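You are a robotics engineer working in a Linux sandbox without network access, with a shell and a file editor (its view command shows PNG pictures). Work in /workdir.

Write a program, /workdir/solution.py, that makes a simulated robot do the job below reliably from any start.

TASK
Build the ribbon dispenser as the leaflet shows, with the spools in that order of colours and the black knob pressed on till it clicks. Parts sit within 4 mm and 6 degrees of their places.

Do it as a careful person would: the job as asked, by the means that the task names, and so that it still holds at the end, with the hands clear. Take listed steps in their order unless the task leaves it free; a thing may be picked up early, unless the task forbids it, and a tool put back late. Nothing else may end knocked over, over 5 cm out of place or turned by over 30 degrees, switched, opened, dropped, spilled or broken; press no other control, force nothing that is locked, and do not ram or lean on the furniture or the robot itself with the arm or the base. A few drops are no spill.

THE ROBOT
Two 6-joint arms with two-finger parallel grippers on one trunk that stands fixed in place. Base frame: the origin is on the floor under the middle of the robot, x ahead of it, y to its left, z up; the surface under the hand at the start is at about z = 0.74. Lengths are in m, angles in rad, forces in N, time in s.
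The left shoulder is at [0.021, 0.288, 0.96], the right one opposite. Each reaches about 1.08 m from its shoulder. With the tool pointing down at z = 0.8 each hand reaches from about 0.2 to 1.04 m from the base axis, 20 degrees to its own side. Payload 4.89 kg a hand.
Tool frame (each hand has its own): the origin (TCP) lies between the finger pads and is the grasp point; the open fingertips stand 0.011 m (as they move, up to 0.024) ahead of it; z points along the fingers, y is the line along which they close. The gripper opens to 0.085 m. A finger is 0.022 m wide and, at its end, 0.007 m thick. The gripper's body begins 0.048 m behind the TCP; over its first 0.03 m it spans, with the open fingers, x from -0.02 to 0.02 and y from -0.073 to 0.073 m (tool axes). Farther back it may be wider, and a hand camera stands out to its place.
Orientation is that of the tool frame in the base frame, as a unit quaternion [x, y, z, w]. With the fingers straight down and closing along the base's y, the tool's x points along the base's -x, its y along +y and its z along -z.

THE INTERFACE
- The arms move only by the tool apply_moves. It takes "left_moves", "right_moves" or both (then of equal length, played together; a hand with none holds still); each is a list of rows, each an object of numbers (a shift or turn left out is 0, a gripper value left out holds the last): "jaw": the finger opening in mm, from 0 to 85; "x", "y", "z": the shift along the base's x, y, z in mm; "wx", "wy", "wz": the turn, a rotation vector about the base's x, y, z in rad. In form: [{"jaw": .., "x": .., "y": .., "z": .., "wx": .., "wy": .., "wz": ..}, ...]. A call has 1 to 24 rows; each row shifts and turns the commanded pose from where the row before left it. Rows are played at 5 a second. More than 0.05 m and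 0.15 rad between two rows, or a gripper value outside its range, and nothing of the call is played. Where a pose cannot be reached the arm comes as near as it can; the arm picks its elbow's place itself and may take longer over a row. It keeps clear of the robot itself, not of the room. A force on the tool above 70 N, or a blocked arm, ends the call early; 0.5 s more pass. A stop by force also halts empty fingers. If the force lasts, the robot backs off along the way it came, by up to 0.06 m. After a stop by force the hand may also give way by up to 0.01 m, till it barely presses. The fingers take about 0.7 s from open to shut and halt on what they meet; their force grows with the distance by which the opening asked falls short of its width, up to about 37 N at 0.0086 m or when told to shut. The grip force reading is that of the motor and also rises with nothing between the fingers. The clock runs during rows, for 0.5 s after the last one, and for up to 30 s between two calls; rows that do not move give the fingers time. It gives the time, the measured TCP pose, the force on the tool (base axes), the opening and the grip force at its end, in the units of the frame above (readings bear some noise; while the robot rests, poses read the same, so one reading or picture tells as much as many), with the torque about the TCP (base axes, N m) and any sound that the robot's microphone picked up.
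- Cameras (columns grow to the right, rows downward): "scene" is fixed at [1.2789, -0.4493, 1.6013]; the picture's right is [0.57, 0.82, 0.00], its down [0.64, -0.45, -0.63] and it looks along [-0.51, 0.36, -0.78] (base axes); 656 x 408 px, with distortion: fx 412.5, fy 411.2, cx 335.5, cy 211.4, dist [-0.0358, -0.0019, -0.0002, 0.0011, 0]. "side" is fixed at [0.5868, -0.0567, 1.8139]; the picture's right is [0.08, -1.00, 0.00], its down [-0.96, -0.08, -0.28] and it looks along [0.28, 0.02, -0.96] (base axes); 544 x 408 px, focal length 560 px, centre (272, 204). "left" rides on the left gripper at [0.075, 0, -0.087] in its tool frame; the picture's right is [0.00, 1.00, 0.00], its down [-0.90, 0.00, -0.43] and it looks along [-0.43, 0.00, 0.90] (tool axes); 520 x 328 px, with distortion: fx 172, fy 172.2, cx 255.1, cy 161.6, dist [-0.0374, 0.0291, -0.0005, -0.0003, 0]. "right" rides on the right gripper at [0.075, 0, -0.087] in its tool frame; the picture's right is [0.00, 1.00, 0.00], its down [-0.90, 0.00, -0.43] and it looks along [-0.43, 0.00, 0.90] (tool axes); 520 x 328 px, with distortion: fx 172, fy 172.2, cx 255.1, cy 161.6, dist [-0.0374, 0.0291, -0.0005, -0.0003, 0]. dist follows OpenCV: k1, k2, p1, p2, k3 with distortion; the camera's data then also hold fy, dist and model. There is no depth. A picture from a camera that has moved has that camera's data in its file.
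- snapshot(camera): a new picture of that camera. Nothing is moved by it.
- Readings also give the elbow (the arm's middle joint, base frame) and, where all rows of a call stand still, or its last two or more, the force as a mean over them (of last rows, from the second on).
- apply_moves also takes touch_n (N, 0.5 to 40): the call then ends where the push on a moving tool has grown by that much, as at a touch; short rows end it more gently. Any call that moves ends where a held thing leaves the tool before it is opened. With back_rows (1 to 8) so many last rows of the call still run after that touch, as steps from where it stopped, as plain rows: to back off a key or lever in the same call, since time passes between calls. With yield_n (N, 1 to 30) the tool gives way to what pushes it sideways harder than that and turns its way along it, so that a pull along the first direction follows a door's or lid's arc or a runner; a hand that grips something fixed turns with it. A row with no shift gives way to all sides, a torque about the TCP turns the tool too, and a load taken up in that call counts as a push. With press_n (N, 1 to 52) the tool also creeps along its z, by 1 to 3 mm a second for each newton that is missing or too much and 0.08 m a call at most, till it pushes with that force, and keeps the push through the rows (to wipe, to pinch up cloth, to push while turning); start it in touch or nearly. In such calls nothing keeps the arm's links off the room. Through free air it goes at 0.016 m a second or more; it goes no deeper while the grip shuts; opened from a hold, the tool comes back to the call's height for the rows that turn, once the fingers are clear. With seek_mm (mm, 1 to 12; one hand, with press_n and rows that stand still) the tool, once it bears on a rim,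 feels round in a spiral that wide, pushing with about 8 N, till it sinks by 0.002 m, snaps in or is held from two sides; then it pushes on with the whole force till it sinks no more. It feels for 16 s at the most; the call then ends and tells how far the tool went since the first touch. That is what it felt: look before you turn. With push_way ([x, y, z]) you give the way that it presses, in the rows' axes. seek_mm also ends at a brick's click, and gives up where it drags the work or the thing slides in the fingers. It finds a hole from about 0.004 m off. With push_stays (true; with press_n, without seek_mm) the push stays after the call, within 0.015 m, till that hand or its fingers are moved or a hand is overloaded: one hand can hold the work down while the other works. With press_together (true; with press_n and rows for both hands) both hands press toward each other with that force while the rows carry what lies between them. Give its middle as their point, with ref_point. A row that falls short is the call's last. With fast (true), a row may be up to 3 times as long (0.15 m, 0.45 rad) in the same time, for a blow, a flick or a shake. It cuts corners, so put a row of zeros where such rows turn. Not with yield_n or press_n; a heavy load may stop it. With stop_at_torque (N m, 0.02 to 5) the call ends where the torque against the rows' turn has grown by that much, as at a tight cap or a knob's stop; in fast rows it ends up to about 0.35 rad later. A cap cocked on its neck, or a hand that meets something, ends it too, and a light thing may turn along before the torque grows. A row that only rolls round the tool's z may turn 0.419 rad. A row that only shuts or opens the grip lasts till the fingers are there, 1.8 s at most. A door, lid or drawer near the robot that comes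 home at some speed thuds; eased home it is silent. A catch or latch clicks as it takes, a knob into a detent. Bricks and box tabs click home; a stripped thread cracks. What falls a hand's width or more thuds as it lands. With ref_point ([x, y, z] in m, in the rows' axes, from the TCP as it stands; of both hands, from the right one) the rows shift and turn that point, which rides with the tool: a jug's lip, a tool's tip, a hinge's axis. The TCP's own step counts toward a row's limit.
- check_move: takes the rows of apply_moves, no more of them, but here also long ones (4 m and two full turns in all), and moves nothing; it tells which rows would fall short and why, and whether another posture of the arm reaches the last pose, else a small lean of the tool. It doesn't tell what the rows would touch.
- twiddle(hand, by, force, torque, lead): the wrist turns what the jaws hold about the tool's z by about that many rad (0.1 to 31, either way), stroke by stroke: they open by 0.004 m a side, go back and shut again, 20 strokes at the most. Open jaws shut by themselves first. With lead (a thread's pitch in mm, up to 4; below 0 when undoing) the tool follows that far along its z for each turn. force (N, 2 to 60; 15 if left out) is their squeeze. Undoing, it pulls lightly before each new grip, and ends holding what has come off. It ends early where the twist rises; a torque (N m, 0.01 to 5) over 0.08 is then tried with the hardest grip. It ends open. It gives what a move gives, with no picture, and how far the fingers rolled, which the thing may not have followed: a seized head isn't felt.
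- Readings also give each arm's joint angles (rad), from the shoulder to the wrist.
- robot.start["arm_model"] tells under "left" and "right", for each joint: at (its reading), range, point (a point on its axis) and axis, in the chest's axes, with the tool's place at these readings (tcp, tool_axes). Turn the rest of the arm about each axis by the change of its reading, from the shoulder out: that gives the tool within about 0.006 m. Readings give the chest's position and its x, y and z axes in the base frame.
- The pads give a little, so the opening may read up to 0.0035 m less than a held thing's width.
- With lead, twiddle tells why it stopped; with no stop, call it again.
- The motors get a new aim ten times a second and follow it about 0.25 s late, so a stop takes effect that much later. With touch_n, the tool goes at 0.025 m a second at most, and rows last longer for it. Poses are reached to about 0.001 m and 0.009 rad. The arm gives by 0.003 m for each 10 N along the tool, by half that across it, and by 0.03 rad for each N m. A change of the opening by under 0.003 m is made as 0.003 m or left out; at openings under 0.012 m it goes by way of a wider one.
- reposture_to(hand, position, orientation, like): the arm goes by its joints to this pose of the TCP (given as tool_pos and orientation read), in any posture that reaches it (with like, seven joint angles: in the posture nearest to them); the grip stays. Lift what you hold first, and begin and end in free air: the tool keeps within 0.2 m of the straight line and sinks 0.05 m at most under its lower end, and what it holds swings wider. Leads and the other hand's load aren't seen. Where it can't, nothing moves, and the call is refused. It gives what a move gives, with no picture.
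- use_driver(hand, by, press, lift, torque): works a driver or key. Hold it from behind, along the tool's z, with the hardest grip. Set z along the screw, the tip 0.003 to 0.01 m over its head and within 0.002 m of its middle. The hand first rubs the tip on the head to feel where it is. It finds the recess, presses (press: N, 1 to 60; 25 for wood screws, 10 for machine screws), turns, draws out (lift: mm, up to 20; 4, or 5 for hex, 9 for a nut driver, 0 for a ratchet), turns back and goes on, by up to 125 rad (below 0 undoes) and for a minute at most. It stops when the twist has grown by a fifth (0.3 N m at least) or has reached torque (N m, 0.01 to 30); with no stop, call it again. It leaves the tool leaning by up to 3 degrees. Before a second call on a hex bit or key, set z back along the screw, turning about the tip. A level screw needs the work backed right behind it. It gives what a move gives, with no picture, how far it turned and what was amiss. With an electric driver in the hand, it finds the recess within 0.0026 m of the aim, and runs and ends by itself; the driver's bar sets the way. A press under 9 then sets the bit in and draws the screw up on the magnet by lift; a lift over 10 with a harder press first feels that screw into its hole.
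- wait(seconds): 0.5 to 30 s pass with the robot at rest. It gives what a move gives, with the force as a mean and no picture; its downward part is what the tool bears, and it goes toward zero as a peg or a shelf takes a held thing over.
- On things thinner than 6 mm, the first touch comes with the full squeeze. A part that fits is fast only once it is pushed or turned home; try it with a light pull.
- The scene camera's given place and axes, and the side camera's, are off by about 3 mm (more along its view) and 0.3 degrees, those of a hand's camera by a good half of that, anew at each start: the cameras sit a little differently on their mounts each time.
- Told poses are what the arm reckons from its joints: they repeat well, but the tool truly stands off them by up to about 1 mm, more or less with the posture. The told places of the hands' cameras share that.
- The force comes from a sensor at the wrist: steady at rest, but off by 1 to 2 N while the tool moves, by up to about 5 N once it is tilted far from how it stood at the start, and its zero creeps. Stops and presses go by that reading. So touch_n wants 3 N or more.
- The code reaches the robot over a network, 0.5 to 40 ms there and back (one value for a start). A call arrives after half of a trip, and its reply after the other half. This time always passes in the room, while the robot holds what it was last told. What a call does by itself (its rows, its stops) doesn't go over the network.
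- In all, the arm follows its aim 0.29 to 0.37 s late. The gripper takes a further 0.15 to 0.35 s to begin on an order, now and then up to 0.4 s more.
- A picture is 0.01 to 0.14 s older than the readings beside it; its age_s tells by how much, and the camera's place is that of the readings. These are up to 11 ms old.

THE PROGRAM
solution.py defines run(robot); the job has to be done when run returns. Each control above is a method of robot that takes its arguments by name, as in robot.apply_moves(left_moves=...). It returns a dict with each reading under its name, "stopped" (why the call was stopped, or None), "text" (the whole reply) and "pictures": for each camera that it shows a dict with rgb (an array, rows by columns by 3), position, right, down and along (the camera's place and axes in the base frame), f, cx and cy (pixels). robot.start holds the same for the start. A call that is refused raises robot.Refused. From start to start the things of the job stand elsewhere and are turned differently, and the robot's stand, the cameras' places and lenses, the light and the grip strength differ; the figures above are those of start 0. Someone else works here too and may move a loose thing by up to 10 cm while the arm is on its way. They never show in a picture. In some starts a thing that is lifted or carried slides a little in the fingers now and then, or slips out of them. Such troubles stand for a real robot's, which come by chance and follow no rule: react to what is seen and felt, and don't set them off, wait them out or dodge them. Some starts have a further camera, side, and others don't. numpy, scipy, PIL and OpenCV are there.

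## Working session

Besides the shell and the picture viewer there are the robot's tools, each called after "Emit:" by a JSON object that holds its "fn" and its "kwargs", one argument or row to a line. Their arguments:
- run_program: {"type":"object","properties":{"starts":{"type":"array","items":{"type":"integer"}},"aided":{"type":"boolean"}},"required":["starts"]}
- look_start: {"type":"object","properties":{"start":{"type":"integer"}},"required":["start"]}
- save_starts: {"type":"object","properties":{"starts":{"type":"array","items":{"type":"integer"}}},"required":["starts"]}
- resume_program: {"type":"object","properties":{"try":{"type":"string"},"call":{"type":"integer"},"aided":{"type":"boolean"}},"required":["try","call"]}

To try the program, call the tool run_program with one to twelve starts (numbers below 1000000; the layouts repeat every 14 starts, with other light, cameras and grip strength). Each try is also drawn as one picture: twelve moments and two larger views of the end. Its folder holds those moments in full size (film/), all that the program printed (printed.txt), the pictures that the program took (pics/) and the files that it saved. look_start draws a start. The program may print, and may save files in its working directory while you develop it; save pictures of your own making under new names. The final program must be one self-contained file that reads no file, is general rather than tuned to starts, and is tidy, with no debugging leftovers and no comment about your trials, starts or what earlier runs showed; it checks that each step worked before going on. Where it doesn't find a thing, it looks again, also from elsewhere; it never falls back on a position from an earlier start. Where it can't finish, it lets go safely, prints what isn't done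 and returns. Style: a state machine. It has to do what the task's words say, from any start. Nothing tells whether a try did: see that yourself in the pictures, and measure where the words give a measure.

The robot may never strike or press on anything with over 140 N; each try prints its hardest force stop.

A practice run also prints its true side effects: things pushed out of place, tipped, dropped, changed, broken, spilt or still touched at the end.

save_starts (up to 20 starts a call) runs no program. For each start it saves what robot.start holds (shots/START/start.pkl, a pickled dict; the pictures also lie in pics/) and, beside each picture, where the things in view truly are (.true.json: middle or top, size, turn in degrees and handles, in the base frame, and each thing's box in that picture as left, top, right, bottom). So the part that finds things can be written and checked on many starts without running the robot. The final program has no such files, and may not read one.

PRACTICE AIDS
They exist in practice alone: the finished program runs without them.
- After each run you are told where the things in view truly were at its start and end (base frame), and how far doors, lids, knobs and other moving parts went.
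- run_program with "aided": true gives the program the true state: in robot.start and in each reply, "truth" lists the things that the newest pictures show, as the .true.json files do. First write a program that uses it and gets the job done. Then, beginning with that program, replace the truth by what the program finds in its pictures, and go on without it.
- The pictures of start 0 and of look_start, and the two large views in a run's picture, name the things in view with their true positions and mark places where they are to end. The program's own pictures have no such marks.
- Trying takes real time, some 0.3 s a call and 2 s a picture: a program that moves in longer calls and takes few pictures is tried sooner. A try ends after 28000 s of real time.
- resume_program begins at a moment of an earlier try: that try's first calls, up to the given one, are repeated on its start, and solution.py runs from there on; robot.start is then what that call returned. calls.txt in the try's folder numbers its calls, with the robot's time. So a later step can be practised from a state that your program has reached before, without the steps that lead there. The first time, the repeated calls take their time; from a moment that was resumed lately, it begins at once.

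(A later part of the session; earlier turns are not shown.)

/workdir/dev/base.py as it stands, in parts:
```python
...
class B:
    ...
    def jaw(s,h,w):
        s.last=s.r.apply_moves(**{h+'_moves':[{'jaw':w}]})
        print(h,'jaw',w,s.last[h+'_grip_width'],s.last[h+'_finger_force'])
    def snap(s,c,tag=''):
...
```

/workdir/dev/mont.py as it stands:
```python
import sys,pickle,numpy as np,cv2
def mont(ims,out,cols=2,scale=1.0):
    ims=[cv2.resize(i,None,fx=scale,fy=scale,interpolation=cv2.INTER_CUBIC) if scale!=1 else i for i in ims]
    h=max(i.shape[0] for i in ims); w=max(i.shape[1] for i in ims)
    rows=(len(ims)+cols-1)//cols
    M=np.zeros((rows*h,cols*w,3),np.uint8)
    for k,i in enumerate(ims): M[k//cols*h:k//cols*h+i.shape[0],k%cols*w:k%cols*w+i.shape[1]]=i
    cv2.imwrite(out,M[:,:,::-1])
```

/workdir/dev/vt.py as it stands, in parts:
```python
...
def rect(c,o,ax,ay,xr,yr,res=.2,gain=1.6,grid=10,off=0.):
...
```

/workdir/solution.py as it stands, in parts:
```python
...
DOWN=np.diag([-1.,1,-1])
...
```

View /workdir/v/a.png

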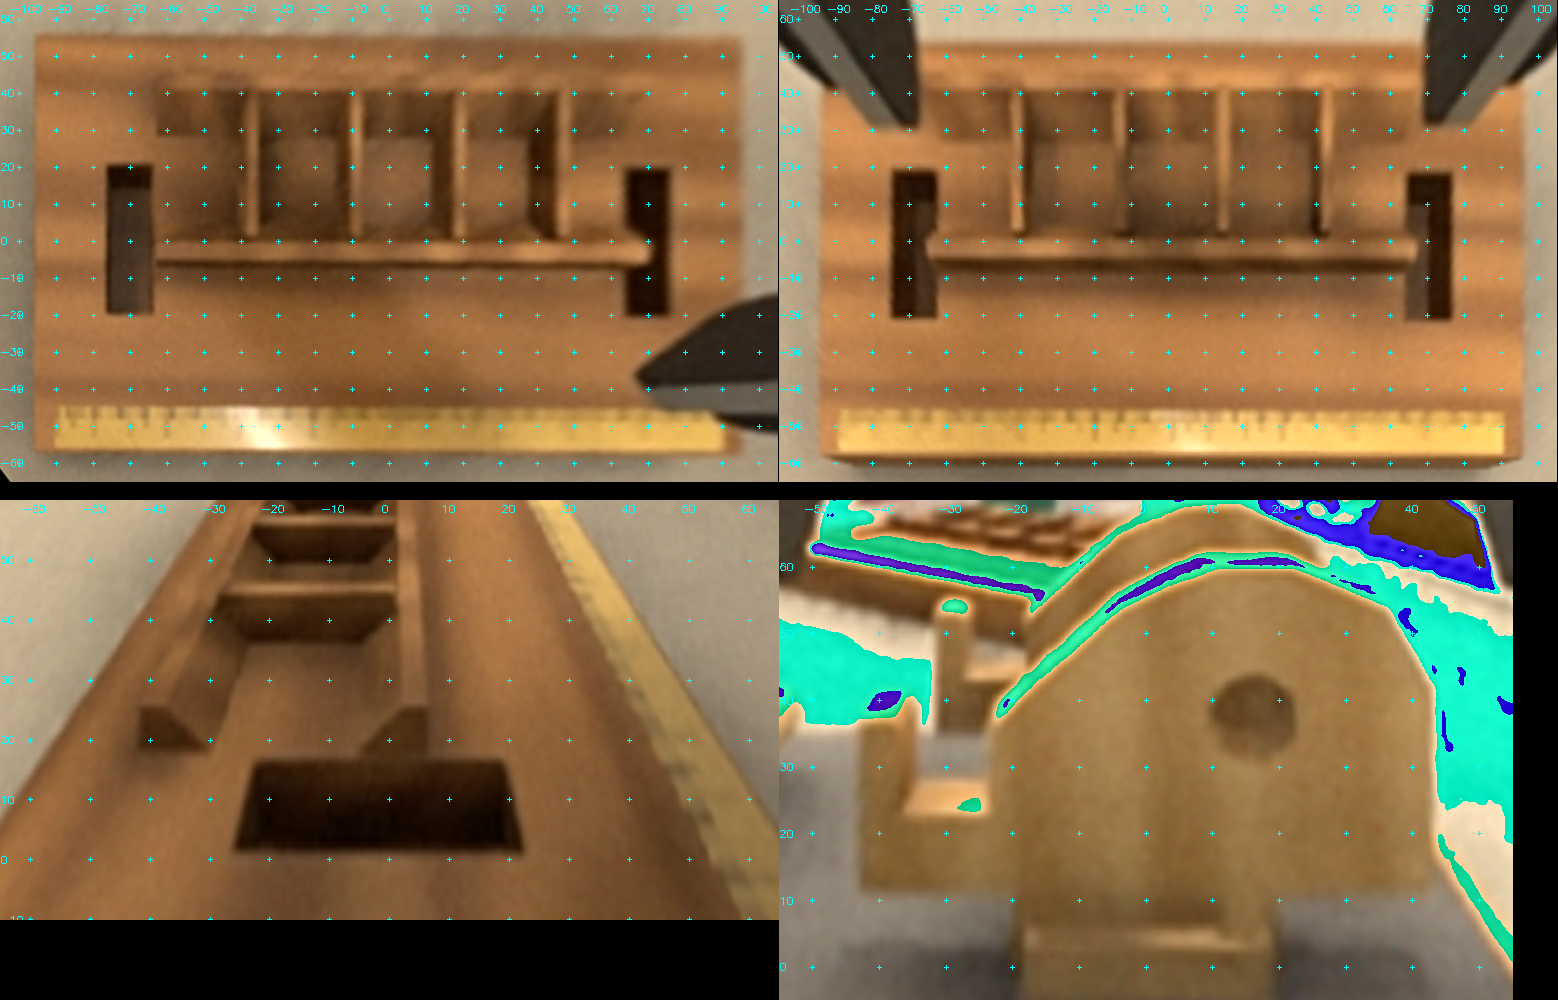

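```bash
cd /workdir/dev
python3 - <<'E'
from vt import *
np.set_printoptions(precision=2,suppress=True,linewidth=200)
ims=[]
for i in range(14):
    d=pickle.load(open(f'../shots/{i}/start.pkl','rb'))
    out=[]
    for h in('left','right'):
        c=d['pictures'][h]; R=Rot.from_quat(d[h+'_orientation']).as_matrix()
        Rc=np.stack([c['right'],c['down'],c['along']],1)
        a=np.arctan2(.43,.9026); N=np.array([[0,1,0],[-np.cos(a),0,-np.sin(a)],[-np.sin(a),0,np.cos(a)]]).T
        out.append((R.T@(c['position']-d[h+'_tool_pos'])*1e3,Rot.from_matrix(N.T@R.T@Rc).as_rotvec()*1e3,c['f'],c['cx'],c['cy']))
    if i<8: print(i,*out[0],'|',*out[1])
    c=d['pictures']['right']
    ims.append(rect(c,np.array(d['right_tool_pos'])+[0,0,-.011],[0,1,0],[-1,0,0],(-60,60),(-30,30),.3,2.,10))
mont(ims[:8],'../v/a.png',cols=4)
ims=[]
for i in range(14):
    d=pickle.load(open(f'../shots/{i}/start.pkl','rb')); c=d['pictures']['side']
    ims.append(rect(c,[1.1,0,.8],[0,-1,0],[1,0,0],(-120,240),(-90,110),1.1,1.2,0))
mont(ims,'../v/b.png',cols=5)
E
```

```text
0 [ 75.6  -0.5 -86.3] [-0.36 -0.26 -2.1 ] 172.0 255.1 161.6 | [ 75.1    0.17 -87.4 ] [-0.54  0.59 -1.04] 172.0 255.1 161.6
1 [ 75.33  -0.62 -86.55] [-0.6   2.79  1.02] 172.0 255.1 161.6 | [ 75.2   0.1 -87. ] [-1.35  2.11  0.95] 172.0 255.1 161.6
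2 [ 74.93   0.68 -86.45] [-1.    1.66 -1.  ] 172.0 255.1 161.6 | [ 74.8  -0.2 -87.3] [-1.97  1.6  -0.32] 172.0 255.1 161.6
3 [ 75.9  -0.3 -86.7] [-0.9   0.59 -0.45] 172.0 255.1 161.6 | [ 75.5   0.2 -87. ] [-0.9   0.21  0.21] 172.0 255.1 161.6
4 [ 75.     0.23 -86.5 ] [ 0.22  2.5  -0.35] 172.0 255.1 161.6 | [ 75.    0.5 -87.3] [ 0.31  0.66 -0.6 ] 172.0 255.1 161.6
5 [ 75.5  -0.6 -86.4] [-0.67  0.37 -1.13] 172.0 255.1 161.6 | [ 75.33  -0.17 -87.45] [ 0.79  0.98 -1.28] 172.0 255.1 161.6
6 [ 74.4  -0.1 -86.3] [ 0.98 -0.58  1.61] 172.0 255.1 161.6 | [ 74.7   0.  -87.2] [ 1.52 -0.53  1.61] 172.0 255.1 161.6
7 [ 74.7  -0.3 -86.3] [ 0.85 -0.43 -0.68] 172.0 255.1 161.6 | [ 74.9   0.  -87. ] [ 1.43 -0.21  0.48] 172.0 255.1 161.6
```

View /workdir/v/a.png

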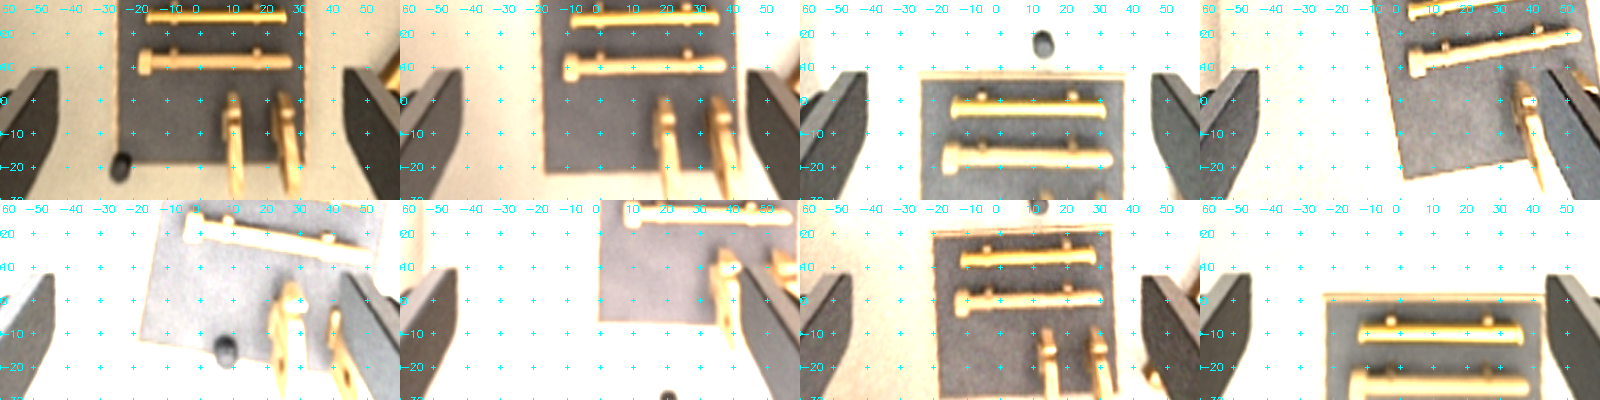

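View /workdir/v/b.png

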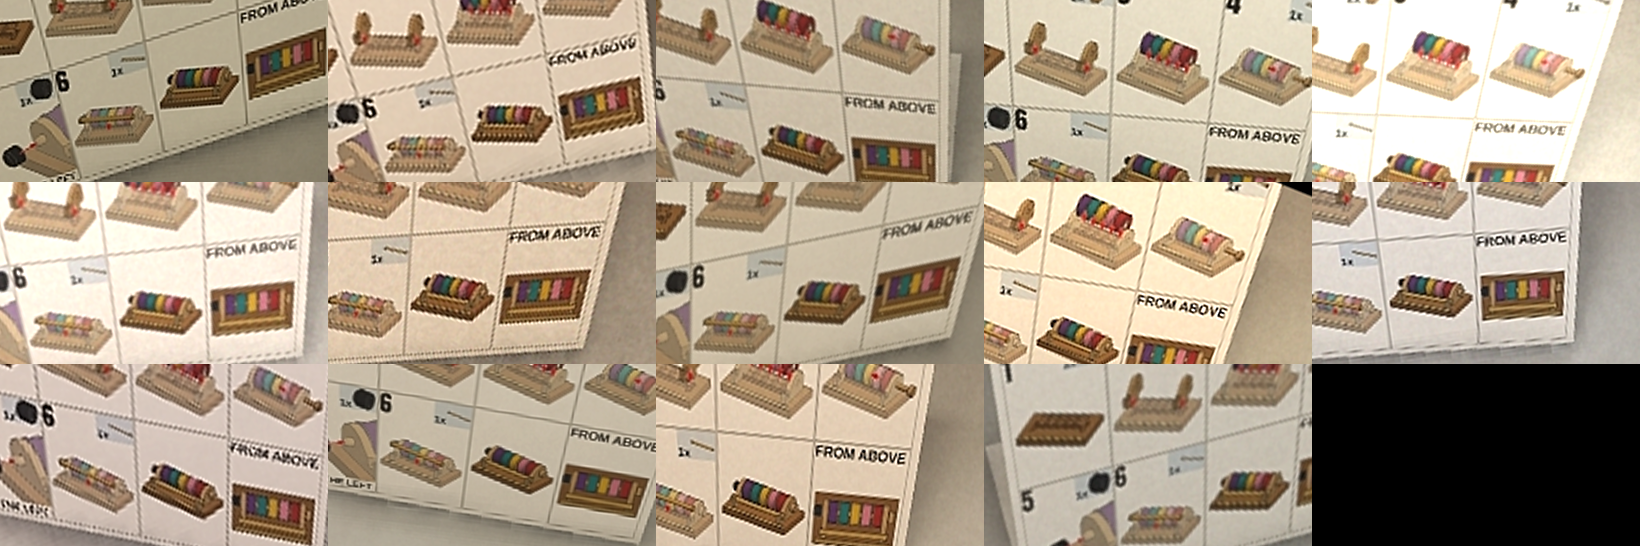

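```bash
cd /workdir/dev; cat > p0_geom.py <<'E'
import cv2
import numpy as np
from scipy import ndimage
from scipy.spatial import ConvexHull
from scipy.spatial.transform import Rotation

X, Y, Z = np.eye(3)
rad = np.radians


# ---------------------------------------------------------------- poses (4 x 4, lengths in mm)

def unit(v):
    return np.asarray(v, float) / max(np.linalg.norm(v), 1e-9)


def turn(vector):
    return Rotation.from_rotvec(vector).as_matrix()


def turn_of(matrix):
    return Rotation.from_matrix(matrix[:3, :3]).as_rotvec()


def pose(place=(0, 0, 0), axes=np.eye(3)):
    out = np.eye(4)
    out[:3, :3], out[:3, 3] = axes, place
    return out


def inv(T):
    return pose(-T[:3, :3].T @ T[:3, 3], T[:3, :3].T)


def carry(T, points):
    return np.asarray(points, float) @ T[:3, :3].T + T[:3, 3]


def shifted(T, by):
    return pose(T[:3, 3] + by, T[:3, :3])


def frame_zy(z, y):
    """Axes with this z, and y as near to the given one as can be."""
    z = unit(z)
    x = unit(np.cross(y, z))
    return np.stack([x, np.cross(z, x), z], 1)


def heading(angle):
    return np.array([np.cos(angle), np.sin(angle), 0.0])


def bearing(v):
    return np.arctan2(v[1], v[0])


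def wrap(angle):
    return (angle + np.pi) % (2 * np.pi) - np.pi


def angle_between(a, b):
    return np.arccos(np.clip(unit(a) @ unit(b), -1, 1))


def gap(A, B):
    """Distance and angle between two poses."""
    return np.linalg.norm(A[:3, 3] - B[:3, 3]), np.linalg.norm(turn_of(A @ inv(B)))


# ---------------------------------------------------------------- shapes

class Shape:
    """Edges to look for in pictures, and convex solids that hide them."""

    def __init__(self, spacing=2.0):
        self.spacing = spacing
        self.points, self.ways = np.zeros((0, 3)), np.zeros((0, 3))
        self.barrels, self.solids = [], []

    def edge(self, a, b):
        a, b = np.asarray(a, float), np.asarray(b, float)
        length = np.linalg.norm(b - a)
        count = max(1, int((length - 2) / self.spacing))
        margin = min(0.5, 1.2 / length)
        share = margin + (1 - 2 * margin) * (np.arange(count) + 0.5) / count
        self.points = np.vstack([self.points, a + share[:, None] * (b - a)])
        self.ways = np.vstack([self.ways, np.tile((b - a) / length, (count, 1))])

    def loop(self, corners):
        for a, b in zip(corners, np.roll(corners, -1, 0)):
            self.edge(a, b)

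    def ring(self, middle, axis, radius):
        u, v, _ = frame_zy(axis, np.roll(axis, 1)).T
        at = np.linspace(0, 2 * np.pi, max(16, int(8 * radius / self.spacing)), endpoint=False)[:, None]
        self.points = np.vstack([self.points, middle + radius * (np.cos(at) * u + np.sin(at) * v)])
        self.ways = np.vstack([self.ways, np.cos(at) * v - np.sin(at) * u])

    def solid(self, corners):
        corners = np.asarray(corners, float)
        planes = np.unique(ConvexHull(corners).equations.round(6), axis=0)
        self.solids.append((planes, corners))

    def block(self, low, high):
        self.solid([(x, y, z) for x in (low[0], high[0]) for y in (low[1], high[1]) for z in (low[2], high[2])])

    def barrel(self, z0, z1, radius, rims=True):
        """A cylinder about z."""
        self.barrels.append((z0, z1, radius))
        self.solid([radius * heading(a) + z * Z for a in np.arange(24) * np.pi / 12 for z in (z0, z1)])
        if rims:
            self.ring(z0 * Z, Z, radius)
            self.ring(z1 * Z, Z, radius)

    def outline(self, eye):
        """All edge points and their directions, with the barrels' contours as seen from the eye."""
        points, ways = [self.points], [self.ways]
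        for z0, z1, radius in self.barrels:
            reach = np.hypot(eye[0], eye[1])
            if reach > 1.2 * radius:
                heights = np.linspace(z0 + 1.5, z1 - 1.5, max(2, int((z1 - z0) / self.spacing)))[:, None]
                for side in (-1, 1):
                    points.append(radius * heading(bearing(eye) + side * np.arccos(radius / reach)) + heights * Z)
                    ways.append(np.tile(Z, (len(heights), 1)))
        return np.vstack(points), np.vstack(ways)

    def hides(self, eye, points, grow):
        """Which of the points the solids, grown by that much, hide from the eye."""
        hidden = np.zeros(len(points), bool)
        for planes, _ in self.solids:
            start = points @ planes[:, :3].T + planes[:, 3] - grow
            slope = (eye @ planes[:, :3].T + planes[:, 3] - grow) - start
            cut = -start / np.where(np.abs(slope) < 1e-9, 1e-9, slope)
            enters = np.where(slope < 0, cut, 0).max(1).clip(0)
            leaves = np.where(slope >= 0, cut, 1).min(1).clip(None, 1)
            hidden |= enters < leaves
        return hidden
E
cat > p2_vision.py <<'E'
# ---------------------------------------------------------------- pictures and edge fitting

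class View:
    """A picture with its camera. A hand camera's place is corrected by the mount found for it."""

    def __init__(self, picture, mount=None, blockers=()):
        self.rgb = np.ascontiguousarray(picture["rgb"])
        self.told = pose(np.asarray(picture["position"]) * 1e3, Rotation.from_matrix(
            np.stack([picture["right"], picture["down"], picture["along"]], 1)).as_matrix())
        self.focal = np.array([picture["f"], picture.get("fy", picture["f"])])
        self.centre = np.array([picture["cx"], picture["cy"]])
        self.dist = np.array(picture.get("dist", np.zeros(5)), float)
        self.mount = np.eye(4) if mount is None else mount
        self.blockers = list(blockers)
        tone = np.log(self.rgb.astype(np.float32) + 25)
        self.tone = cv2.GaussianBlur(tone, (0, 0), 0.6)

    @property
    def camera(self):
        return self.told @ self.mount

    def pixels(self, points):
        """Where points of the base frame show; far outside the picture if they are behind the camera."""
        local = carry(inv(self.camera), points)
        depth = np.maximum(local[..., 2], 1e-3)
        x, y = np.clip(local[..., 0] / depth, -4, 4), np.clip(local[..., 1] / depth, -4, 4)
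        k1, k2, p1, p2, k3 = self.dist
        r2 = np.minimum(x * x + y * y, 4.0)
        bend = 1 + r2 * (k1 + r2 * (k2 + r2 * k3))
        flat = np.stack([x * bend + 2 * p1 * x * y + p2 * (r2 + 2 * x * x),
                         y * bend + 2 * p2 * x * y + p1 * (r2 + 2 * y * y)], -1)
        return np.where(local[..., 2:] > 5, flat * self.focal + self.centre, -1e4)

    def inside(self, pixels, margin=3):
        return ((pixels > margin) & (pixels < np.array(self.rgb.shape[1::-1]) - 1 - margin)).all(-1)

    def sample(self, image, pixels):
        pixels = pixels.astype(np.float32)
        return cv2.remap(image, pixels[..., 0], pixels[..., 1], cv2.INTER_LINEAR, borderMode=cv2.BORDER_REPLICATE)

    def hidden(self, points, others=(), grow=1.5):
        eye = self.camera[:3, 3]
        out = np.zeros(len(points), bool)
        for shape, T in list(self.blockers) + list(others):
            back = inv(T)
            out |= shape.hides(carry(back, eye), carry(back, points), grow)
        return out

    def visible_edges(self, shape, T, others=()):
        """The shape's edge points (and their directions) that nothing hides, in its own frame."""
        eye = carry(inv(T), self.camera[:3, 3])
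        points, ways = shape.outline(eye)
        keep = self.inside(self.pixels(carry(T, points))) & ~shape.hides(eye, points, -0.4)
        points, ways = points[keep], ways[keep]
        keep = ~self.hidden(carry(T, points)) & ~self.hidden(carry(T, points), others, 0.3)
        return points[keep], ways[keep]

    def match(self, points, ways, reach):
        """For each edge point: the image normal, the way to the best edge along it, and that edge's strength."""
        at = self.pixels(points)
        along = self.pixels(points + 0.5 * ways) - at
        along /= np.maximum(np.linalg.norm(along, axis=1, keepdims=True), 1e-6)
        normal = along[:, ::-1] * [1, -1]
        steps = np.arange(-reach - 1.5, reach + 1.51, 0.5)
        line = at[:, None] + steps[:, None] * normal[:, None]
        profile = sum(self.sample(self.tone, line + k * along[:, None]) for k in (-1, 0, 1)) / 3
        slope = profile[:, 3:] - profile[:, :-3]
        grey = slope.mean(2, keepdims=True)
        strength = np.sqrt((grey[..., 0] ** 2 + 1.5 * ((slope - grey) ** 2).sum(2)))
        offsets = (steps[3:] + steps[:-3])[1:-1] / 2
        before, here, after = strength[:, :-2], strength[:, 1:-1], strength[:, 2:]
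        merit = np.where((here >= before) & (here > after),
                         np.minimum(here, 0.25) * np.exp(-0.5 * (offsets / reach) ** 2), 0)
        row, best = np.arange(len(at)), merit.argmax(1)
        b, h, a = before[row, best], here[row, best], after[row, best]
        fine = 0.25 * (b - a) / np.minimum(b - 2 * h + a, -1e-6)
        return normal, offsets[best] + fine.clip(-0.3, 0.3), np.where(merit[row, best] > 0, h, 0)


class Fit:
    """A shape's pose fitted to the edges in some views; with free_mount also the mount of their camera.

    slack is how far (mm, rad; along and about `axes`) the pose is expected to lie from the guess."""

    def __init__(self, shape, guess, views, slack, reaches=(5, 3, 2, 1.5), others=(), axes=np.eye(3),
                 free_mount=False):
        self.pose = guess.copy()
        spin = np.kron(np.eye(2), axes)
        prior = np.zeros((12, 12))
        prior[:6, :6] = spin @ np.diag(1 / np.square(slack)) @ spin.T
        prior[6:, 6:] = np.diag(1 / np.square([2, 2, 2, .004, .004, .004]))
        size = 12 if free_mount else 6
        for reach in reaches:
            edges = [view.visible_edges(shape, self.pose, others) for view in views]
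            for _ in range(3):
                rows, misses, weights = self._terms(views, edges, reach)
                mount = views[0].mount
                off = np.r_[self.pose[:3, 3] - guess[:3, 3], turn_of(self.pose @ inv(guess)),
                            mount[:3, 3], turn_of(mount)]
                normal = ((rows.T * weights) @ rows + prior)[:size, :size]
                step = np.linalg.solve(normal, ((rows.T * weights) @ misses - prior @ off)[:size])
                self.pose = pose(self.pose[:3, 3] + step[:3], turn(step[3:6]) @ self.pose[:3, :3])
                if free_mount:
                    mount[:] = mount @ pose(step[6:9], turn(step[9:]))
        _, misses, _ = self._terms(views, edges, 2)
        good = (np.abs(misses) < 0.8) & (self.strength > 0.045)
        self.count = int(good.sum())
        self.share = self.count / max(len(good), 1)
        self.spread = np.linalg.inv(normal)[:6, :6]

    def _terms(self, views, edges, reach):
        rows, misses, strengths = [np.zeros((0, 12))], [np.zeros(0)], [np.zeros(0)]
        for view, (points, ways) in zip(views, edges):
            if len(points):
                points, ways = carry(self.pose, points), ways @ self.pose[:3, :3].T
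                normal, miss, strength = view.match(points, ways, reach)
                at = view.pixels(points)
                pull = np.stack([((view.pixels(points + 0.1 * e) - at) * normal).sum(1) * 10 for e in (X, Y, Z)], 1)
                local, lens = pull @ view.camera[:3, :3], carry(inv(view.camera), points)
                rows.append(np.hstack([pull, np.cross(points - self.pose[:3, 3], pull),
                                       -local, -np.cross(lens, local)]))
                misses.append(miss)
                strengths.append(strength)
        misses, self.strength = np.concatenate(misses), np.concatenate(strengths)
        trust = np.clip((self.strength - 0.025) / 0.12, 0, 1)
        return np.vstack(rows), misses, trust / (1 + (misses / (0.3 * reach)) ** 2)
E
cat > models_dev.py <<'E'
from p0_geom import *
exec(open('/workdir/dev/p2_vision.py').read())
def tip_ahead(w): return 11+np.sqrt(57.5**2-(w/2-5.7)**2)-44
def gripper(w):
    s=Shape(); h=w/2; t=tip_ahead(w)
    for k in(-1,1):
        s.solid([(x,k*y,z) for x in(-11.5,11.5) for y,z in((h,t),(h+8,t),(h,t-38),(h+16,t-38))])
        s.solid([(x,k*y,z) for x in(-14,14) for y,z in((h+2,t-36),(h+16,t-34),(h+32,t-58),(h+26,t-68),(h+1,t-50))])
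        s.solid([(x,k*y,z) for x in(-20,20) for y,z in((h+1,t-39),(h+14,t-42),(6,-78),(20,-82))])
        s.solid([(x,k*y,z) for x in(-14,14) for y,z in((h+20,t-58),(h+32,t-58),(28,-85),(66,-92))])
    s.solid([(x,y,z) for y in(-36,36) for x,z in((-20,-63),(20,-63),(-37,-85),(37,-85))])
    return s
def base_shape(g):
    s=Shape(); H=g['H']; L=g['L']; W=g['W']
    s.block((-L,-W,0),(L,W,H))
    s.loop([(-L,-W,H),(L,-W,H),(L,W,H),(-L,W,H)])
    for k in(-1,1):
        s.loop([(k*x,y,H) for x,y in((g['m0'],g['my0']),(g['m1'],g['my0']),(g['m1'],g['my1']),(g['m0'],g['my1']))])
    s.loop([(x,y,H+g['rz']) for x,y in((-g['rx'],g['ry0']),(g['rx'],g['ry0']),(g['rx'],g['ry1']),(-g['rx'],g['ry1']))])
    c=g['cy']
    for k in(-1,1):
        pr=[(c+k*g['ro'],H),(c+k*g['ro'],H+g['rh']),(c+k*g['ri'],H+g['rh']),(c+k*g['rb'],H)]
        s.solid([(x,y,z) for x in(-g['cx'],g['cx']) for y,z in pr])
        for y,z in pr[:3]: s.edge((-g['cx'],y,z),(g['cx'],y,z))
        for x in(-g['cx'],g['cx']): s.loop([(x,y,z) for y,z in pr])
    for i in(-1.5,-.5,.5,1.5):
        x=i*g['pitch']; d=g['dt']/2
        s.block((x-d,c-g['dw'],H),(x+d,c+g['dw'],H+g['dh']))
        for k in(-1,1): s.edge((x+k*d,c-g['dw'],H+g['dh']),(x+k*d,c+g['dw'],H+g['dh']))
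    return s
GB=dict(H=20,L=96,W=57,m0=63.7,m1=76.3,my0=-20.3,my1=20.3,rz=.3,rx=90,ry0=-56,ry1=-45,cy=17,ro=24,ri=20,rb=12,rh=8,cx=63,pitch=26.5,dt=3,dw=20,dh=9)
def load(path,mounts=None):
    import pickle
    L=pickle.load(open(path,'rb')); mounts=mounts or dict(left=np.eye(4),right=np.eye(4)); V=[]
    for l in L:
        r=l['read']; bl=[]
        for h in('left','right'):
            T=pose(np.array(r[h+'_tool_pos'])*1e3,Rotation.from_quat(r[h+'_orientation']).as_matrix())
            bl.append((gripper(r[h+'_grip_width']*1e3),T))
            if h==l['cam']: tool=T
        v=View(l['pic'],mounts.get(l['cam']),bl); v.tool=tool if l['cam'] in mounts else None; v.tag=l['tag']; v.log=l; V.append(v)
    return V,mounts
def draw(v,items,zoom=3,pad=15,size=None,gain=1.4):
    pts=[v.pixels(carry(T,v.visible_edges(s,T)[0])) for s,T in items]; a=np.vstack(pts)
    if not len(a): return v.rgb
    x0,y0=np.maximum(a.min(0)-pad,0).astype(int); x1,y1=(a.max(0)+pad).astype(int)
    im=np.clip(v.rgb[y0:y1,x0:x1]*float(gain),0,255).astype(np.uint8)
    if size: zoom=min(size[0]/im.shape[1],size[1]/im.shape[0])
    im=cv2.resize(im,None,fx=zoom,fy=zoom,interpolation=cv2.INTER_CUBIC)
    for p in a: cv2.circle(im,tuple(np.round(((p-[x0,y0]+.5)*zoom-.5)*16).astype(int)),14,(0,255,255),-1,cv2.LINE_AA,4)
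    return im
def refine(build,g,keys,poses_views,reach=1.5,prior=1.):
    """one Gauss-Newton step on the geometry g, poses fixed"""
    s0=build(g); A=[];b=[];w=[]
    alts=[]
    for k in keys:
        for e in(1e-3,-1e-3):
            s1=build({**g,k:g[k]+e})
            if len(s1.points)==len(s0.points) and all(max(2,int((a[1]-a[0])/s0.spacing))==max(2,int((c[1]-c[0])/s0.spacing)) for a,c in zip(s0.barrels,s1.barrels)): break
        alts.append((s1,e))
    for T,v in poses_views:
        eye=carry(inv(T),v.camera[:3,3]); P,W=s0.outline(eye)
        keep=v.inside(v.pixels(carry(T,P)))&~s0.hides(eye,P,-.4)&~v.hidden(carry(T,P))
        if keep.sum()==0: continue
        n,m,st=v.match(carry(T,P[keep]),W[keep]@T[:3,:3].T,reach); at=v.pixels(carry(T,P[keep]))
        A.append(np.stack([((v.pixels(carry(T,s1.outline(eye)[0][keep]))-at)*n).sum(1)/e if len(s1.outline(eye)[0])==len(P) else np.zeros(len(m)) for s1,e in alts],1)); b.append(m)
        w.append(np.clip((st-.025)/.12,0,1)/(1+(m/(.3*reach))**2))
    A=np.vstack(A);b=np.concatenate(b);w=np.concatenate(w)
    d=np.linalg.solve((A.T*w)@A+prior*np.eye(len(keys)),(A.T*w)@b)
    return {**g,**{k:g[k]+x for k,x in zip(keys,d)}}
E
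python3 - <<'E'
from models_dev import *
from mont import mont
import time
np.set_printoptions(precision=2,suppress=True,linewidth=200)
V,M=load('../runs/002_start0/log.pkl')
for v in V[3:10]:
    m=inv(v.tool)@v.told; print(m[:3,3],m[:3,2]*1e3)
T=pose((860,-36,740),turn(Z*rad(-37))); vs=V[5:9]; g=dict(GB)
for it in range(6):
    t=time.time(); f=Fit(base_shape(g),T,vs,[5,5,1,.003,.003,.05],free_mount=True); T=f.pose
    for _ in range(2): g=refine(base_shape,g,[k for k in g if k not in('L','W','H')],[(T,v) for v in vs])
print(time.time()-t,f.share,T[:3,3],np.degrees(turn_of(T)),M['right'][:3,3],turn_of(M['right'])*1e3); print({k:round(float(x),2) for k,x in g.items()})
mont([draw(v,[(base_shape(g),T)],size=(760,440)) for v in vs],'../v/a.png')
E
```

```text
[ 76.03  -0.47 -86.17] [-430.83   -0.41  902.43]
[ 76.03  -0.31 -86.72] [-431.88   -0.44  901.93]
[ 75.48   0.16 -87.39] [-430.55   -0.32  902.57]
[ 75.33   0.16 -87.24] [-430.84   -0.53  902.43]
[ 75.28   0.16 -87.46] [-429.32    1.15  903.15]
[ 75.17  -0.12 -87.44] [-428.6     0.69  903.49]
[ 75.63  -0.17 -87.38] [-430.36    1.1   902.66]
0.4120512008666992 0.8495863624968664 [860.91 -36.83 737.91] [ -0.19   0.11 -37.43] [-0.22 -0.12  0.67] [-3.37 -0.56  3.83]
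{'H': 20.0, 'L': 96.0, 'W': 57.0, 'm0': 64.11, 'm1': 76.38, 'my0': -19.41, 'my1': 21.07, 'rz': 0.32, 'rx': 90.37, 'ry0': -56.93, 'ry1': -44.61, 'cy': 17.17, 'ro': 24.24, 'ri': 19.62, 'rb': 11.42, 'rh': 7.95, 'cx': 63.49, 'pitch': 26.24, 'dt': 2.96, 'dw': 20.0, 'dh': 10.5}
```

View /workdir/v/a.png

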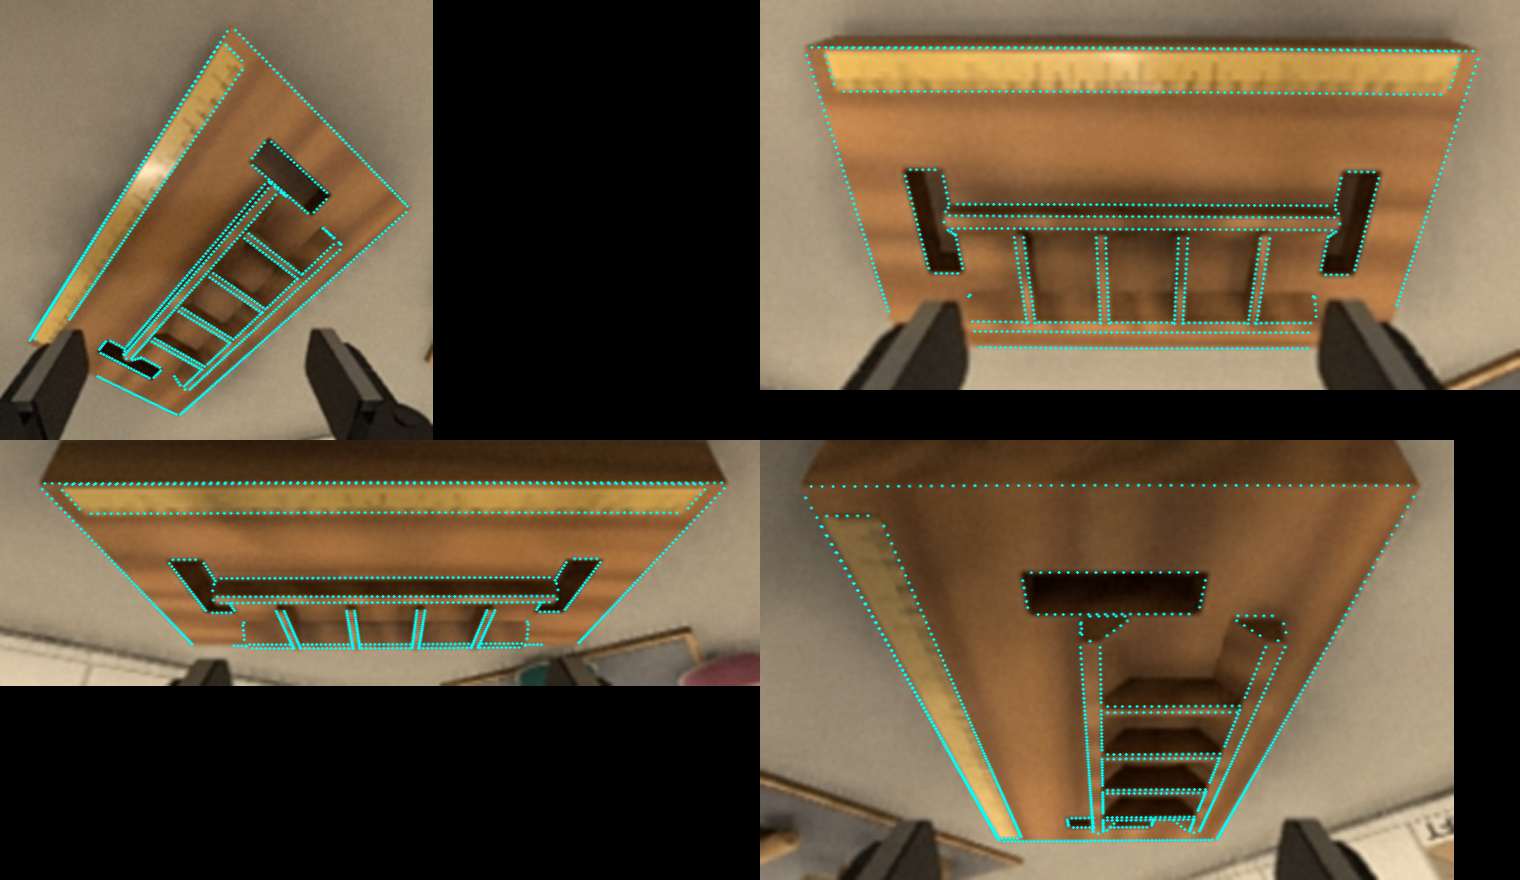

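```bash
cd /workdir/dev; cat > xb.py <<'E'
import pickle
np.set_printoptions(precision=2,suppress=True,linewidth=200)
DOWN=np.diag([-1.,1,-1])
class B:
    def __init__(s,robot):
        s.r=robot; s.last=robot.start; s.log=[]
    def T(s,h): return pose(np.array(s.last[h+'_tool_pos'])*1e3,Rotation.from_quat(s.last[h+'_orientation']).as_matrix())
    def rows(s,h,G,jaw=None,step=45,rstep=.14):
        T=s.T(h); d=G[:3,3]-T[:3,3]; w=turn_of(G@inv(T))
        n=max(1,int(np.ceil(max(np.linalg.norm(d)/step,np.linalg.norm(w)/rstep))))
        row=dict(x=d[0]/n,y=d[1]/n,z=d[2]/n,wx=w[0]/n,wy=w[1]/n,wz=w[2]/n)
        if jaw is not None: row['jaw']=jaw
        return [dict(row) for _ in range(n)]
    def mv(s,h,G,jaw=None,step=45,rstep=.14,v=False,**kw):
        rows=s.rows(h,G,jaw,step,rstep)
        for i in range(0,len(rows),24):
            s.last=s.r.apply_moves(**{h+'_moves':rows[i:i+24]},**kw)
            if s.last['stopped']: print('STOP',s.last['stopped']); break
        s.extra()
        T=s.T(h); e=gap(T,G)
        if v or e[0]>2 or e[1]>.02: print(h,'t',s.last['t'],'at',T[:3,3],'err',T[:3,3]-G[:3,3],'rot',turn_of(T@inv(G))*1e3,'F',s.last[h+'_contact_force'],s.last[h+'_grip_width'])
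        return s.last
    def extra(s):
        for l in s.last['text'].split('\n'):
            if not l.startswith(('t:','left_','right_','chest','left joints','right joints')): print('  TXT',l)
    def by(s,h,d,**kw): return s.mv(h,shifted(s.T(h),d),**kw)
    def jaw(s,h,w):
        s.last=s.r.apply_moves(**{h+'_moves':[{'jaw':w}]}); s.extra()
        print(h,'jaw',w,s.last[h+'_grip_width'],s.last[h+'_finger_force'],'F',s.last[h+'_contact_force'])
    def snap(s,c,tag=''):
        o=s.r.snapshot(camera=c)
        s.log.append(dict(tag=tag,cam=c,pic=o['pictures'][c],read={k:v for k,v in s.last.items() if k!='pictures'},truth=o.get('truth')))
        return o
    def save(s): pickle.dump(s.log,open('log.pkl','wb'))
    def look(s,h,target,dist,az,tilt,tag='',up=0,taz=None):
        # tool rolled to az (camera looks toward az), leaned by tilt toward taz; target `up` deg above the picture's middle
        R=turn(np.cross(-Z,heading(rad(az if taz is None else taz)))*rad(tilt))@turn(Z*rad(az))@DOWN
        a=np.arctan2(.43,.9026)-rad(up)
        c=np.array(target)-R@np.array([-np.sin(a),0,np.cos(a)])*dist
        s.mv(h,pose(c-R@[75,0,-87],R)); s.snap(h,tag)
E
cat > e2.py <<'E'
def run(robot):
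    b=B(robot); h='right'
    Tb=pose((860.5,-36.3,740),turn(Z*rad(-37.4)))
    G=Tb@pose((0,17,18+2+21.5),DOWN)
    b.mv(h,shifted(G,60*Z),jaw=66,v=True)
    for i in range(3): b.mv(h,shifted(G,60*Z),v=True)
    b.mv(h,G,step=15,v=True)
    b.jaw(h,0)
    b.last=robot.wait(seconds=1); print(b.last['right_contact_force'],b.last['right_ft_torque'])
    b.by(h,8*Z,step=4,v=True)
    b.last=robot.wait(seconds=1); print(b.last['right_contact_force'],b.last['right_ft_torque'])
    b.snap('scene')
    T2=pose((740,-30,740),turn(Z*rad(-90)))
    G2=T2@pose((0,17,18+2+21.5),DOWN)
    b.mv(h,shifted(G2,8*Z),step=20,rstep=.1,v=True)
    b.mv(h,shifted(G2,-3*Z),step=2,v=True,touch_n=5)
    b.jaw(h,70); b.by(h,80*Z); b.jaw(h,85)
    c=[740,-30,760]
    for h,sg in(('right',1),('left',-1)):
        for az,tilt,d,up in((0,0,165,15),(0,25,150,15),(45*sg,15,160,15),(90*sg,10,165,15),(90*sg,30,165,10),(140*sg,0,170,15),(-50*sg,0,170,15),(-90*sg,0,170,15)):
            b.look(h,c,d,az,tilt,'base',up)
        b.mv(h,pose((700,-330*sg,950),DOWN))
    h='right'
    b.look(h,[915,-292,775],150,60,25,'cheek',10)
    b.look(h,[915,-292,775],150,90,25,'cheek',10)
    b.look(h,[915,-232,775],150,-45,20,'cheek',10)
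    b.look(h,[915,-262,775],150,0,10,'cheek',10)
    b.look(h,[807,-312,760],140,0,0,'rods',15)
    b.look(h,[807,-362,760],130,50,20,'rods',15)
    b.look(h,[807,-262,760],130,-50,10,'rods',15)
    b.look(h,[965,-426,756],130,0,20,'knob',15)
    b.mv(h,pose((700,-330,950),DOWN))
    h='left'
    for az in(0,-70,60): b.look(h,[796,323,757],130,az,15,'spool',10)
    b.mv(h,pose((700,330,950),DOWN))
    b.save()
E
cat p0_geom.py xb.py e2.py > ../solution.py
```

```text
(no output)
```

Emit:
{"fn": "run_program", "kwargs": {
  "starts": [0],
  "aided": true
}}

```text
start 0: the program ran to its end; ended at 81 s after 73 calls; force stops 0; side effects: none; picture: runs/003_start0/film.png
truly, at the start (base frame, m): dispenser base middle [0.86, -0.036, 0.755], turned -37.0 degrees; purple satin spool middle [0.796, 0.323, 0.757], turned -57.0 degrees; teal satin spool middle [0.852, 0.141, 0.757], turned -79.0 degrees; yellow satin spool middle [0.888, 0.361, 0.757], turned 167.0 degrees; pink satin spool middle [0.76, 0.208, 0.755], turned 63.0 degrees; red satin spool middle [0.909, 0.23, 0.757], turned -5.0 degrees; beech cheek middle [0.915, -0.232, 0.777], turned -90.0 degrees; beech cheek middle [0.915, -0.292, 0.777], turned -90.0 degrees; spindle middle [0.834, -0.312, 0.76], turned 0.0 degrees; brass guide bar middle [0.78, -0.312, 0.76], turned 180.0 degrees; end knob middle [0.965, -0.426, 0.756], turned 131.0 degrees; frame board middle [0.865, -0.317, 0.749], turned -90.0 degrees
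truly, at the end (base frame, m): dispenser base middle [0.771, -0.033, 0.755], turned -76.0 degrees; purple satin spool middle [0.796, 0.323, 0.757], turned -57.0 degrees; teal satin spool middle [0.852, 0.141, 0.757], turned -79.0 degrees; yellow satin spool middle [0.888, 0.361, 0.757], turned 167.0 degrees; pink satin spool middle [0.76, 0.208, 0.755], turned 63.0 degrees; red satin spool middle [0.909, 0.23, 0.757], turned -5.0 degrees; beech cheek middle [0.915, -0.232, 0.777], turned -90.0 degrees; beech cheek middle [0.932, -0.292, 0.782], turned -90.0 degrees; spindle middle [0.834, -0.312, 0.76], turned 0.0 degrees; brass guide bar middle [0.78, -0.312, 0.76], turned 180.0 degrees; end knob middle [0.965, -0.426, 0.756], turned 131.0 degrees; frame board middle [0.865, -0.317, 0.749], turned -90.0 degrees; spool board middle [0.852, 0.253, 0.743], turned -90.0 degrees
 short by 0.006 m and 0.122 rad)
right t 35.0 at [726.1 -21.  840.1] err [-13.9   53.1   -0.07] rot [   -4.55     4.55 -1287.85] F [0.4, 0.2, 0.5] 0.0851
  TXT right hand out of reach, approached as far as the arm can: row 1 (row 1: joint 6 at its end (1 is at the shoulder); short by 0.015 m and 0.14 rad)
right t 35.9 at [726.2 -21.  840.1] err [  26.2  309.  -109.9] rot [   -8.66    -0.   -2858.64] F [0.3, 0.5, 0.5] 0.0851
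  TXT left hand out of reach, approached as far as the arm can: row 5 (row 5: the arm would meet the other arm; short by 0.01 m and 0.0 rad)
left t 37.5 at [670.6  50.1 941.1] err [-114.41   80.1   105.85] rot [2. 2. 0.] F [0.1, -0.2, 0.2] 0.0851
  TXT left hand out of reach, approached as far as the arm can: row 1 (row 1: the arm would meet the other arm; short by 0.04 m and 0.105 rad)
left t 38.4 at [670.6  50.5 941.3] err [-87.09  80.5  106.29] rot [  0.   436.33   0.  ] F [0.2, -0.3, 0.0] 0.0851
  TXT left hand out of reach, approached as far as the arm can: row 1 (row 1: the arm would meet the other arm; short by 0.016 m and 0.087 rad)
left t 39.2 at [677.1  43.  934.3] err [-81.39  91.49  94.48] rot [ 91.32 234.14 728.13] F [0.1, -0.4, 0.3] 0.0851
  TXT left hand out of reach, approached as far as the arm can: row 1 (row 1: the arm would meet the other arm; short by 0.014 m and 0.14 rad)
left t 40.1 at [676.9  43.  934.4] err [-63.1  104.26  92.48] rot [ 117.77  129.36 1514.35] F [-0.1, -0.1, 0.2] 0.0851
  TXT left hand out of reach, approached as far as the arm can: row 1 (row 1: the arm would meet the other arm; short by 0.005 m and 0.052 rad)
left t 41.0 at [680.3  40.5 929.5] err [-59.7   61.32  91.64] rot [ 375.37  369.12 1413.68] F [0.1, 0.2, 0.9] 0.0851
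  TXT left hand out of reach, approached as far as the arm can: row 1 (row 1: the arm would meet the other arm; short by 0.008 m and 0.14 rad)
left t 41.9 at [680.2  40.5 929.6] err [-26.02  98.85  89.43] rot [ -59.72   15.99 2322.8 ] F [0.0, 0.3, 1.0] 0.0851
  TXT left hand out of reach, approached as far as the arm can: row 1 (row 1: the arm would meet the other arm; short by 0.016 m and 0.122 rad)
left t 42.7 at [680.2  40.5 929.5] err [-88.15  36.72  89.33] rot [  -8.83  -50.12 -992.56] F [0.0, 0.2, 1.1] 0.0851
  TXT left hand out of reach, approached as far as the arm can: row 1 (row 1: the arm would meet the other arm; short by 0.009 m and 0.122 rad)
left t 43.6 at [680.2  40.5 929.5] err [-59.8   26.4   89.33] rot [    9.59   -54.33 -1690.52] F [0.0, 0.3, 1.1] 0.0851
```

```bash
cd /workdir; ls runs; cat runs/003*/printed.txt
```

```text
002_start0
003_start0
right t 2.7 at [870.5 -21.9 842.8] err [-0.33  0.89  1.3 ] rot [-3.79  1.28 -0.87] F [0.3, 0.4, 0.5] 0.0662
right t 3.5 at [871.3 -23.7 840.4] err [ 0.47 -0.91 -1.1 ] rot [ 0.    0.   -2.76] F [0.1, 0.0, 0.0] 0.0662
right t 4.3 at [870.8 -22.1 841.4] err [-0.03  0.69 -0.1 ] rot [-1.89  0.64 -2.76] F [0.5, -0.2, -0.2] 0.0662
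right t 5.2 at [870.9 -23.7 841.4] err [ 0.07 -0.91 -0.1 ] rot [ 5.04 -3.82  7.35] F [0.4, 0.6, 0.4] 0.0662
right t 6.6 at [870.4 -22.8 781.6] err [-0.43 -0.01  0.1 ] rot [ 4.43  0.61 -2.76] F [0.2, 0.4, 0.4] 0.0662
right jaw 0 0.0481 36.4 F [0.7, 0.0, 0.4]
[0.5, 0.4, 0.6] [0.06, -0.09, 0.01]
right t 11.3 at [870.5 -22.6 789.7] err [0.2 0.  0.5] rot [2.54 1.25 0.  ] F [-0.1, 0.0, -3.0] 0.0481
[-0.3, 0.4, -3.4] [-0.02, -0.06, -0.01]
STOP stopped in row 10 (right hand): the held thing left the tool; the commanded pose is now the measured one
  TXT stopped in row 10 (right hand): the held thing left the tool; the commanded pose is now the measured one
right t 15.3 at [763.2 -30.2 790.4] err [ 6.2 -0.2  0.9] rot [ -5.66 -11.31  45.25] F [1.4, -1.0, 0.7] 0.0289
STOP stopped in row 1 (right hand): the force on the tool changed by as much as was asked; the commanded pose now lies on the row's line, as far along as the tool got
  TXT stopped in row 1 (right hand): the force on the tool changed by as much as was asked; the commanded pose now lies on the row's line, as far along as the tool got
right t 16.0 at [763.3 -30.7 791.7] err [ 6.3 -0.7 13.2] rot [-4.25 -7.08 43.87] F [-0.4, -2.4, 2.0] 0.0
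right jaw 70 0.0707 0.0 F [0.1, 0.6, 0.1]
right jaw 85 0.0851 0.1 F [0.0, 0.1, -0.1]
  TXT right hand out of reach, approached as far as the arm can: row 8 (row 8: joint 6 at its end (1 is at the shoulder); short by 0.003 m and 0.105 rad)
right t 34.1 at [727.1 -21.5 840.2] err [-41.25  42.28   0.03] rot [   -6.44     3.   -1984.  ] F [-0.2, 0.5, 0.4] 0.0851
  TXT right hand out of reach, approached as far as the arm can: row 1 (row 1: joint 6 at its end (1 is at the shoulder); short by 0.006 m and 0.122 rad)
right t 35.0 at [726.1 -21.  840.1] err [-13.9   53.1   -0.07] rot [   -4.55     4.55 -1287.85] F [0.4, 0.2, 0.5] 0.0851
  TXT right hand out of reach, approached as far as the arm can: row 1 (row 1: joint 6 at its end (1 is at the shoulder); short by 0.015 m and 0.14 rad)
right t 35.9 at [726.2 -21.  840.1] err [  26.2  309.  -109.9] rot [   -8.66    -0.   -2858.64] F [0.3, 0.5, 0.5] 0.0851
  TXT left hand out of reach, approached as far as the arm can: row 5 (row 5: the arm would meet the other arm; short by 0.01 m and 0.0 rad)
left t 37.5 at [670.6  50.1 941.1] err [-114.41   80.1   105.85] rot [2. 2. 0.] F [0.1, -0.2, 0.2] 0.0851
  TXT left hand out of reach, approached as far as the arm can: row 1 (row 1: the arm would meet the other arm; short by 0.04 m and 0.105 rad)
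left t 38.4 at [670.6  50.5 941.3] err [-87.09  80.5  106.29] rot [  0.   436.33   0.  ] F [0.2, -0.3, 0.0] 0.0851
  TXT left hand out of reach, approached as far as the arm can: row 1 (row 1: the arm would meet the other arm; short by 0.016 m and 0.087 rad)
left t 39.2 at [677.1  43.  934.3] err [-81.39  91.49  94.48] rot [ 91.32 234.14 728.13] F [0.1, -0.4, 0.3] 0.0851
  TXT left hand out of reach, approached as far as the arm can: row 1 (row 1: the arm would meet the other arm; short by 0.014 m and 0.14 rad)
left t 40.1 at [676.9  43.  934.4] err [-63.1  104.26  92.48] rot [ 117.77  129.36 1514.35] F [-0.1, -0.1, 0.2] 0.0851
  TXT left hand out of reach, approached as far as the arm can: row 1 (row 1: the arm would meet the other arm; short by 0.005 m and 0.052 rad)
left t 41.0 at [680.3  40.5 929.5] err [-59.7   61.32  91.64] rot [ 375.37  369.12 1413.68] F [0.1, 0.2, 0.9] 0.0851
  TXT left hand out of reach, approached as far as the arm can: row 1 (row 1: the arm would meet the other arm; short by 0.008 m and 0.14 rad)
left t 41.9 at [680.2  40.5 929.6] err [-26.02  98.85  89.43] rot [ -59.72   15.99 2322.8 ] F [0.0, 0.3, 1.0] 0.0851
  TXT left hand out of reach, approached as far as the arm can: row 1 (row 1: the arm would meet the other arm; short by 0.016 m and 0.122 rad)
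left t 42.7 at [680.2  40.5 929.5] err [-88.15  36.72  89.33] rot [  -8.83  -50.12 -992.56] F [0.0, 0.2, 1.1] 0.0851
  TXT left hand out of reach, approached as far as the arm can: row 1 (row 1: the arm would meet the other arm; short by 0.009 m and 0.122 rad)
left t 43.6 at [680.2  40.5 929.5] err [-59.8   26.4   89.33] rot [    9.59   -54.33 -1690.52] F [0.0, 0.3, 1.1] 0.0851
```

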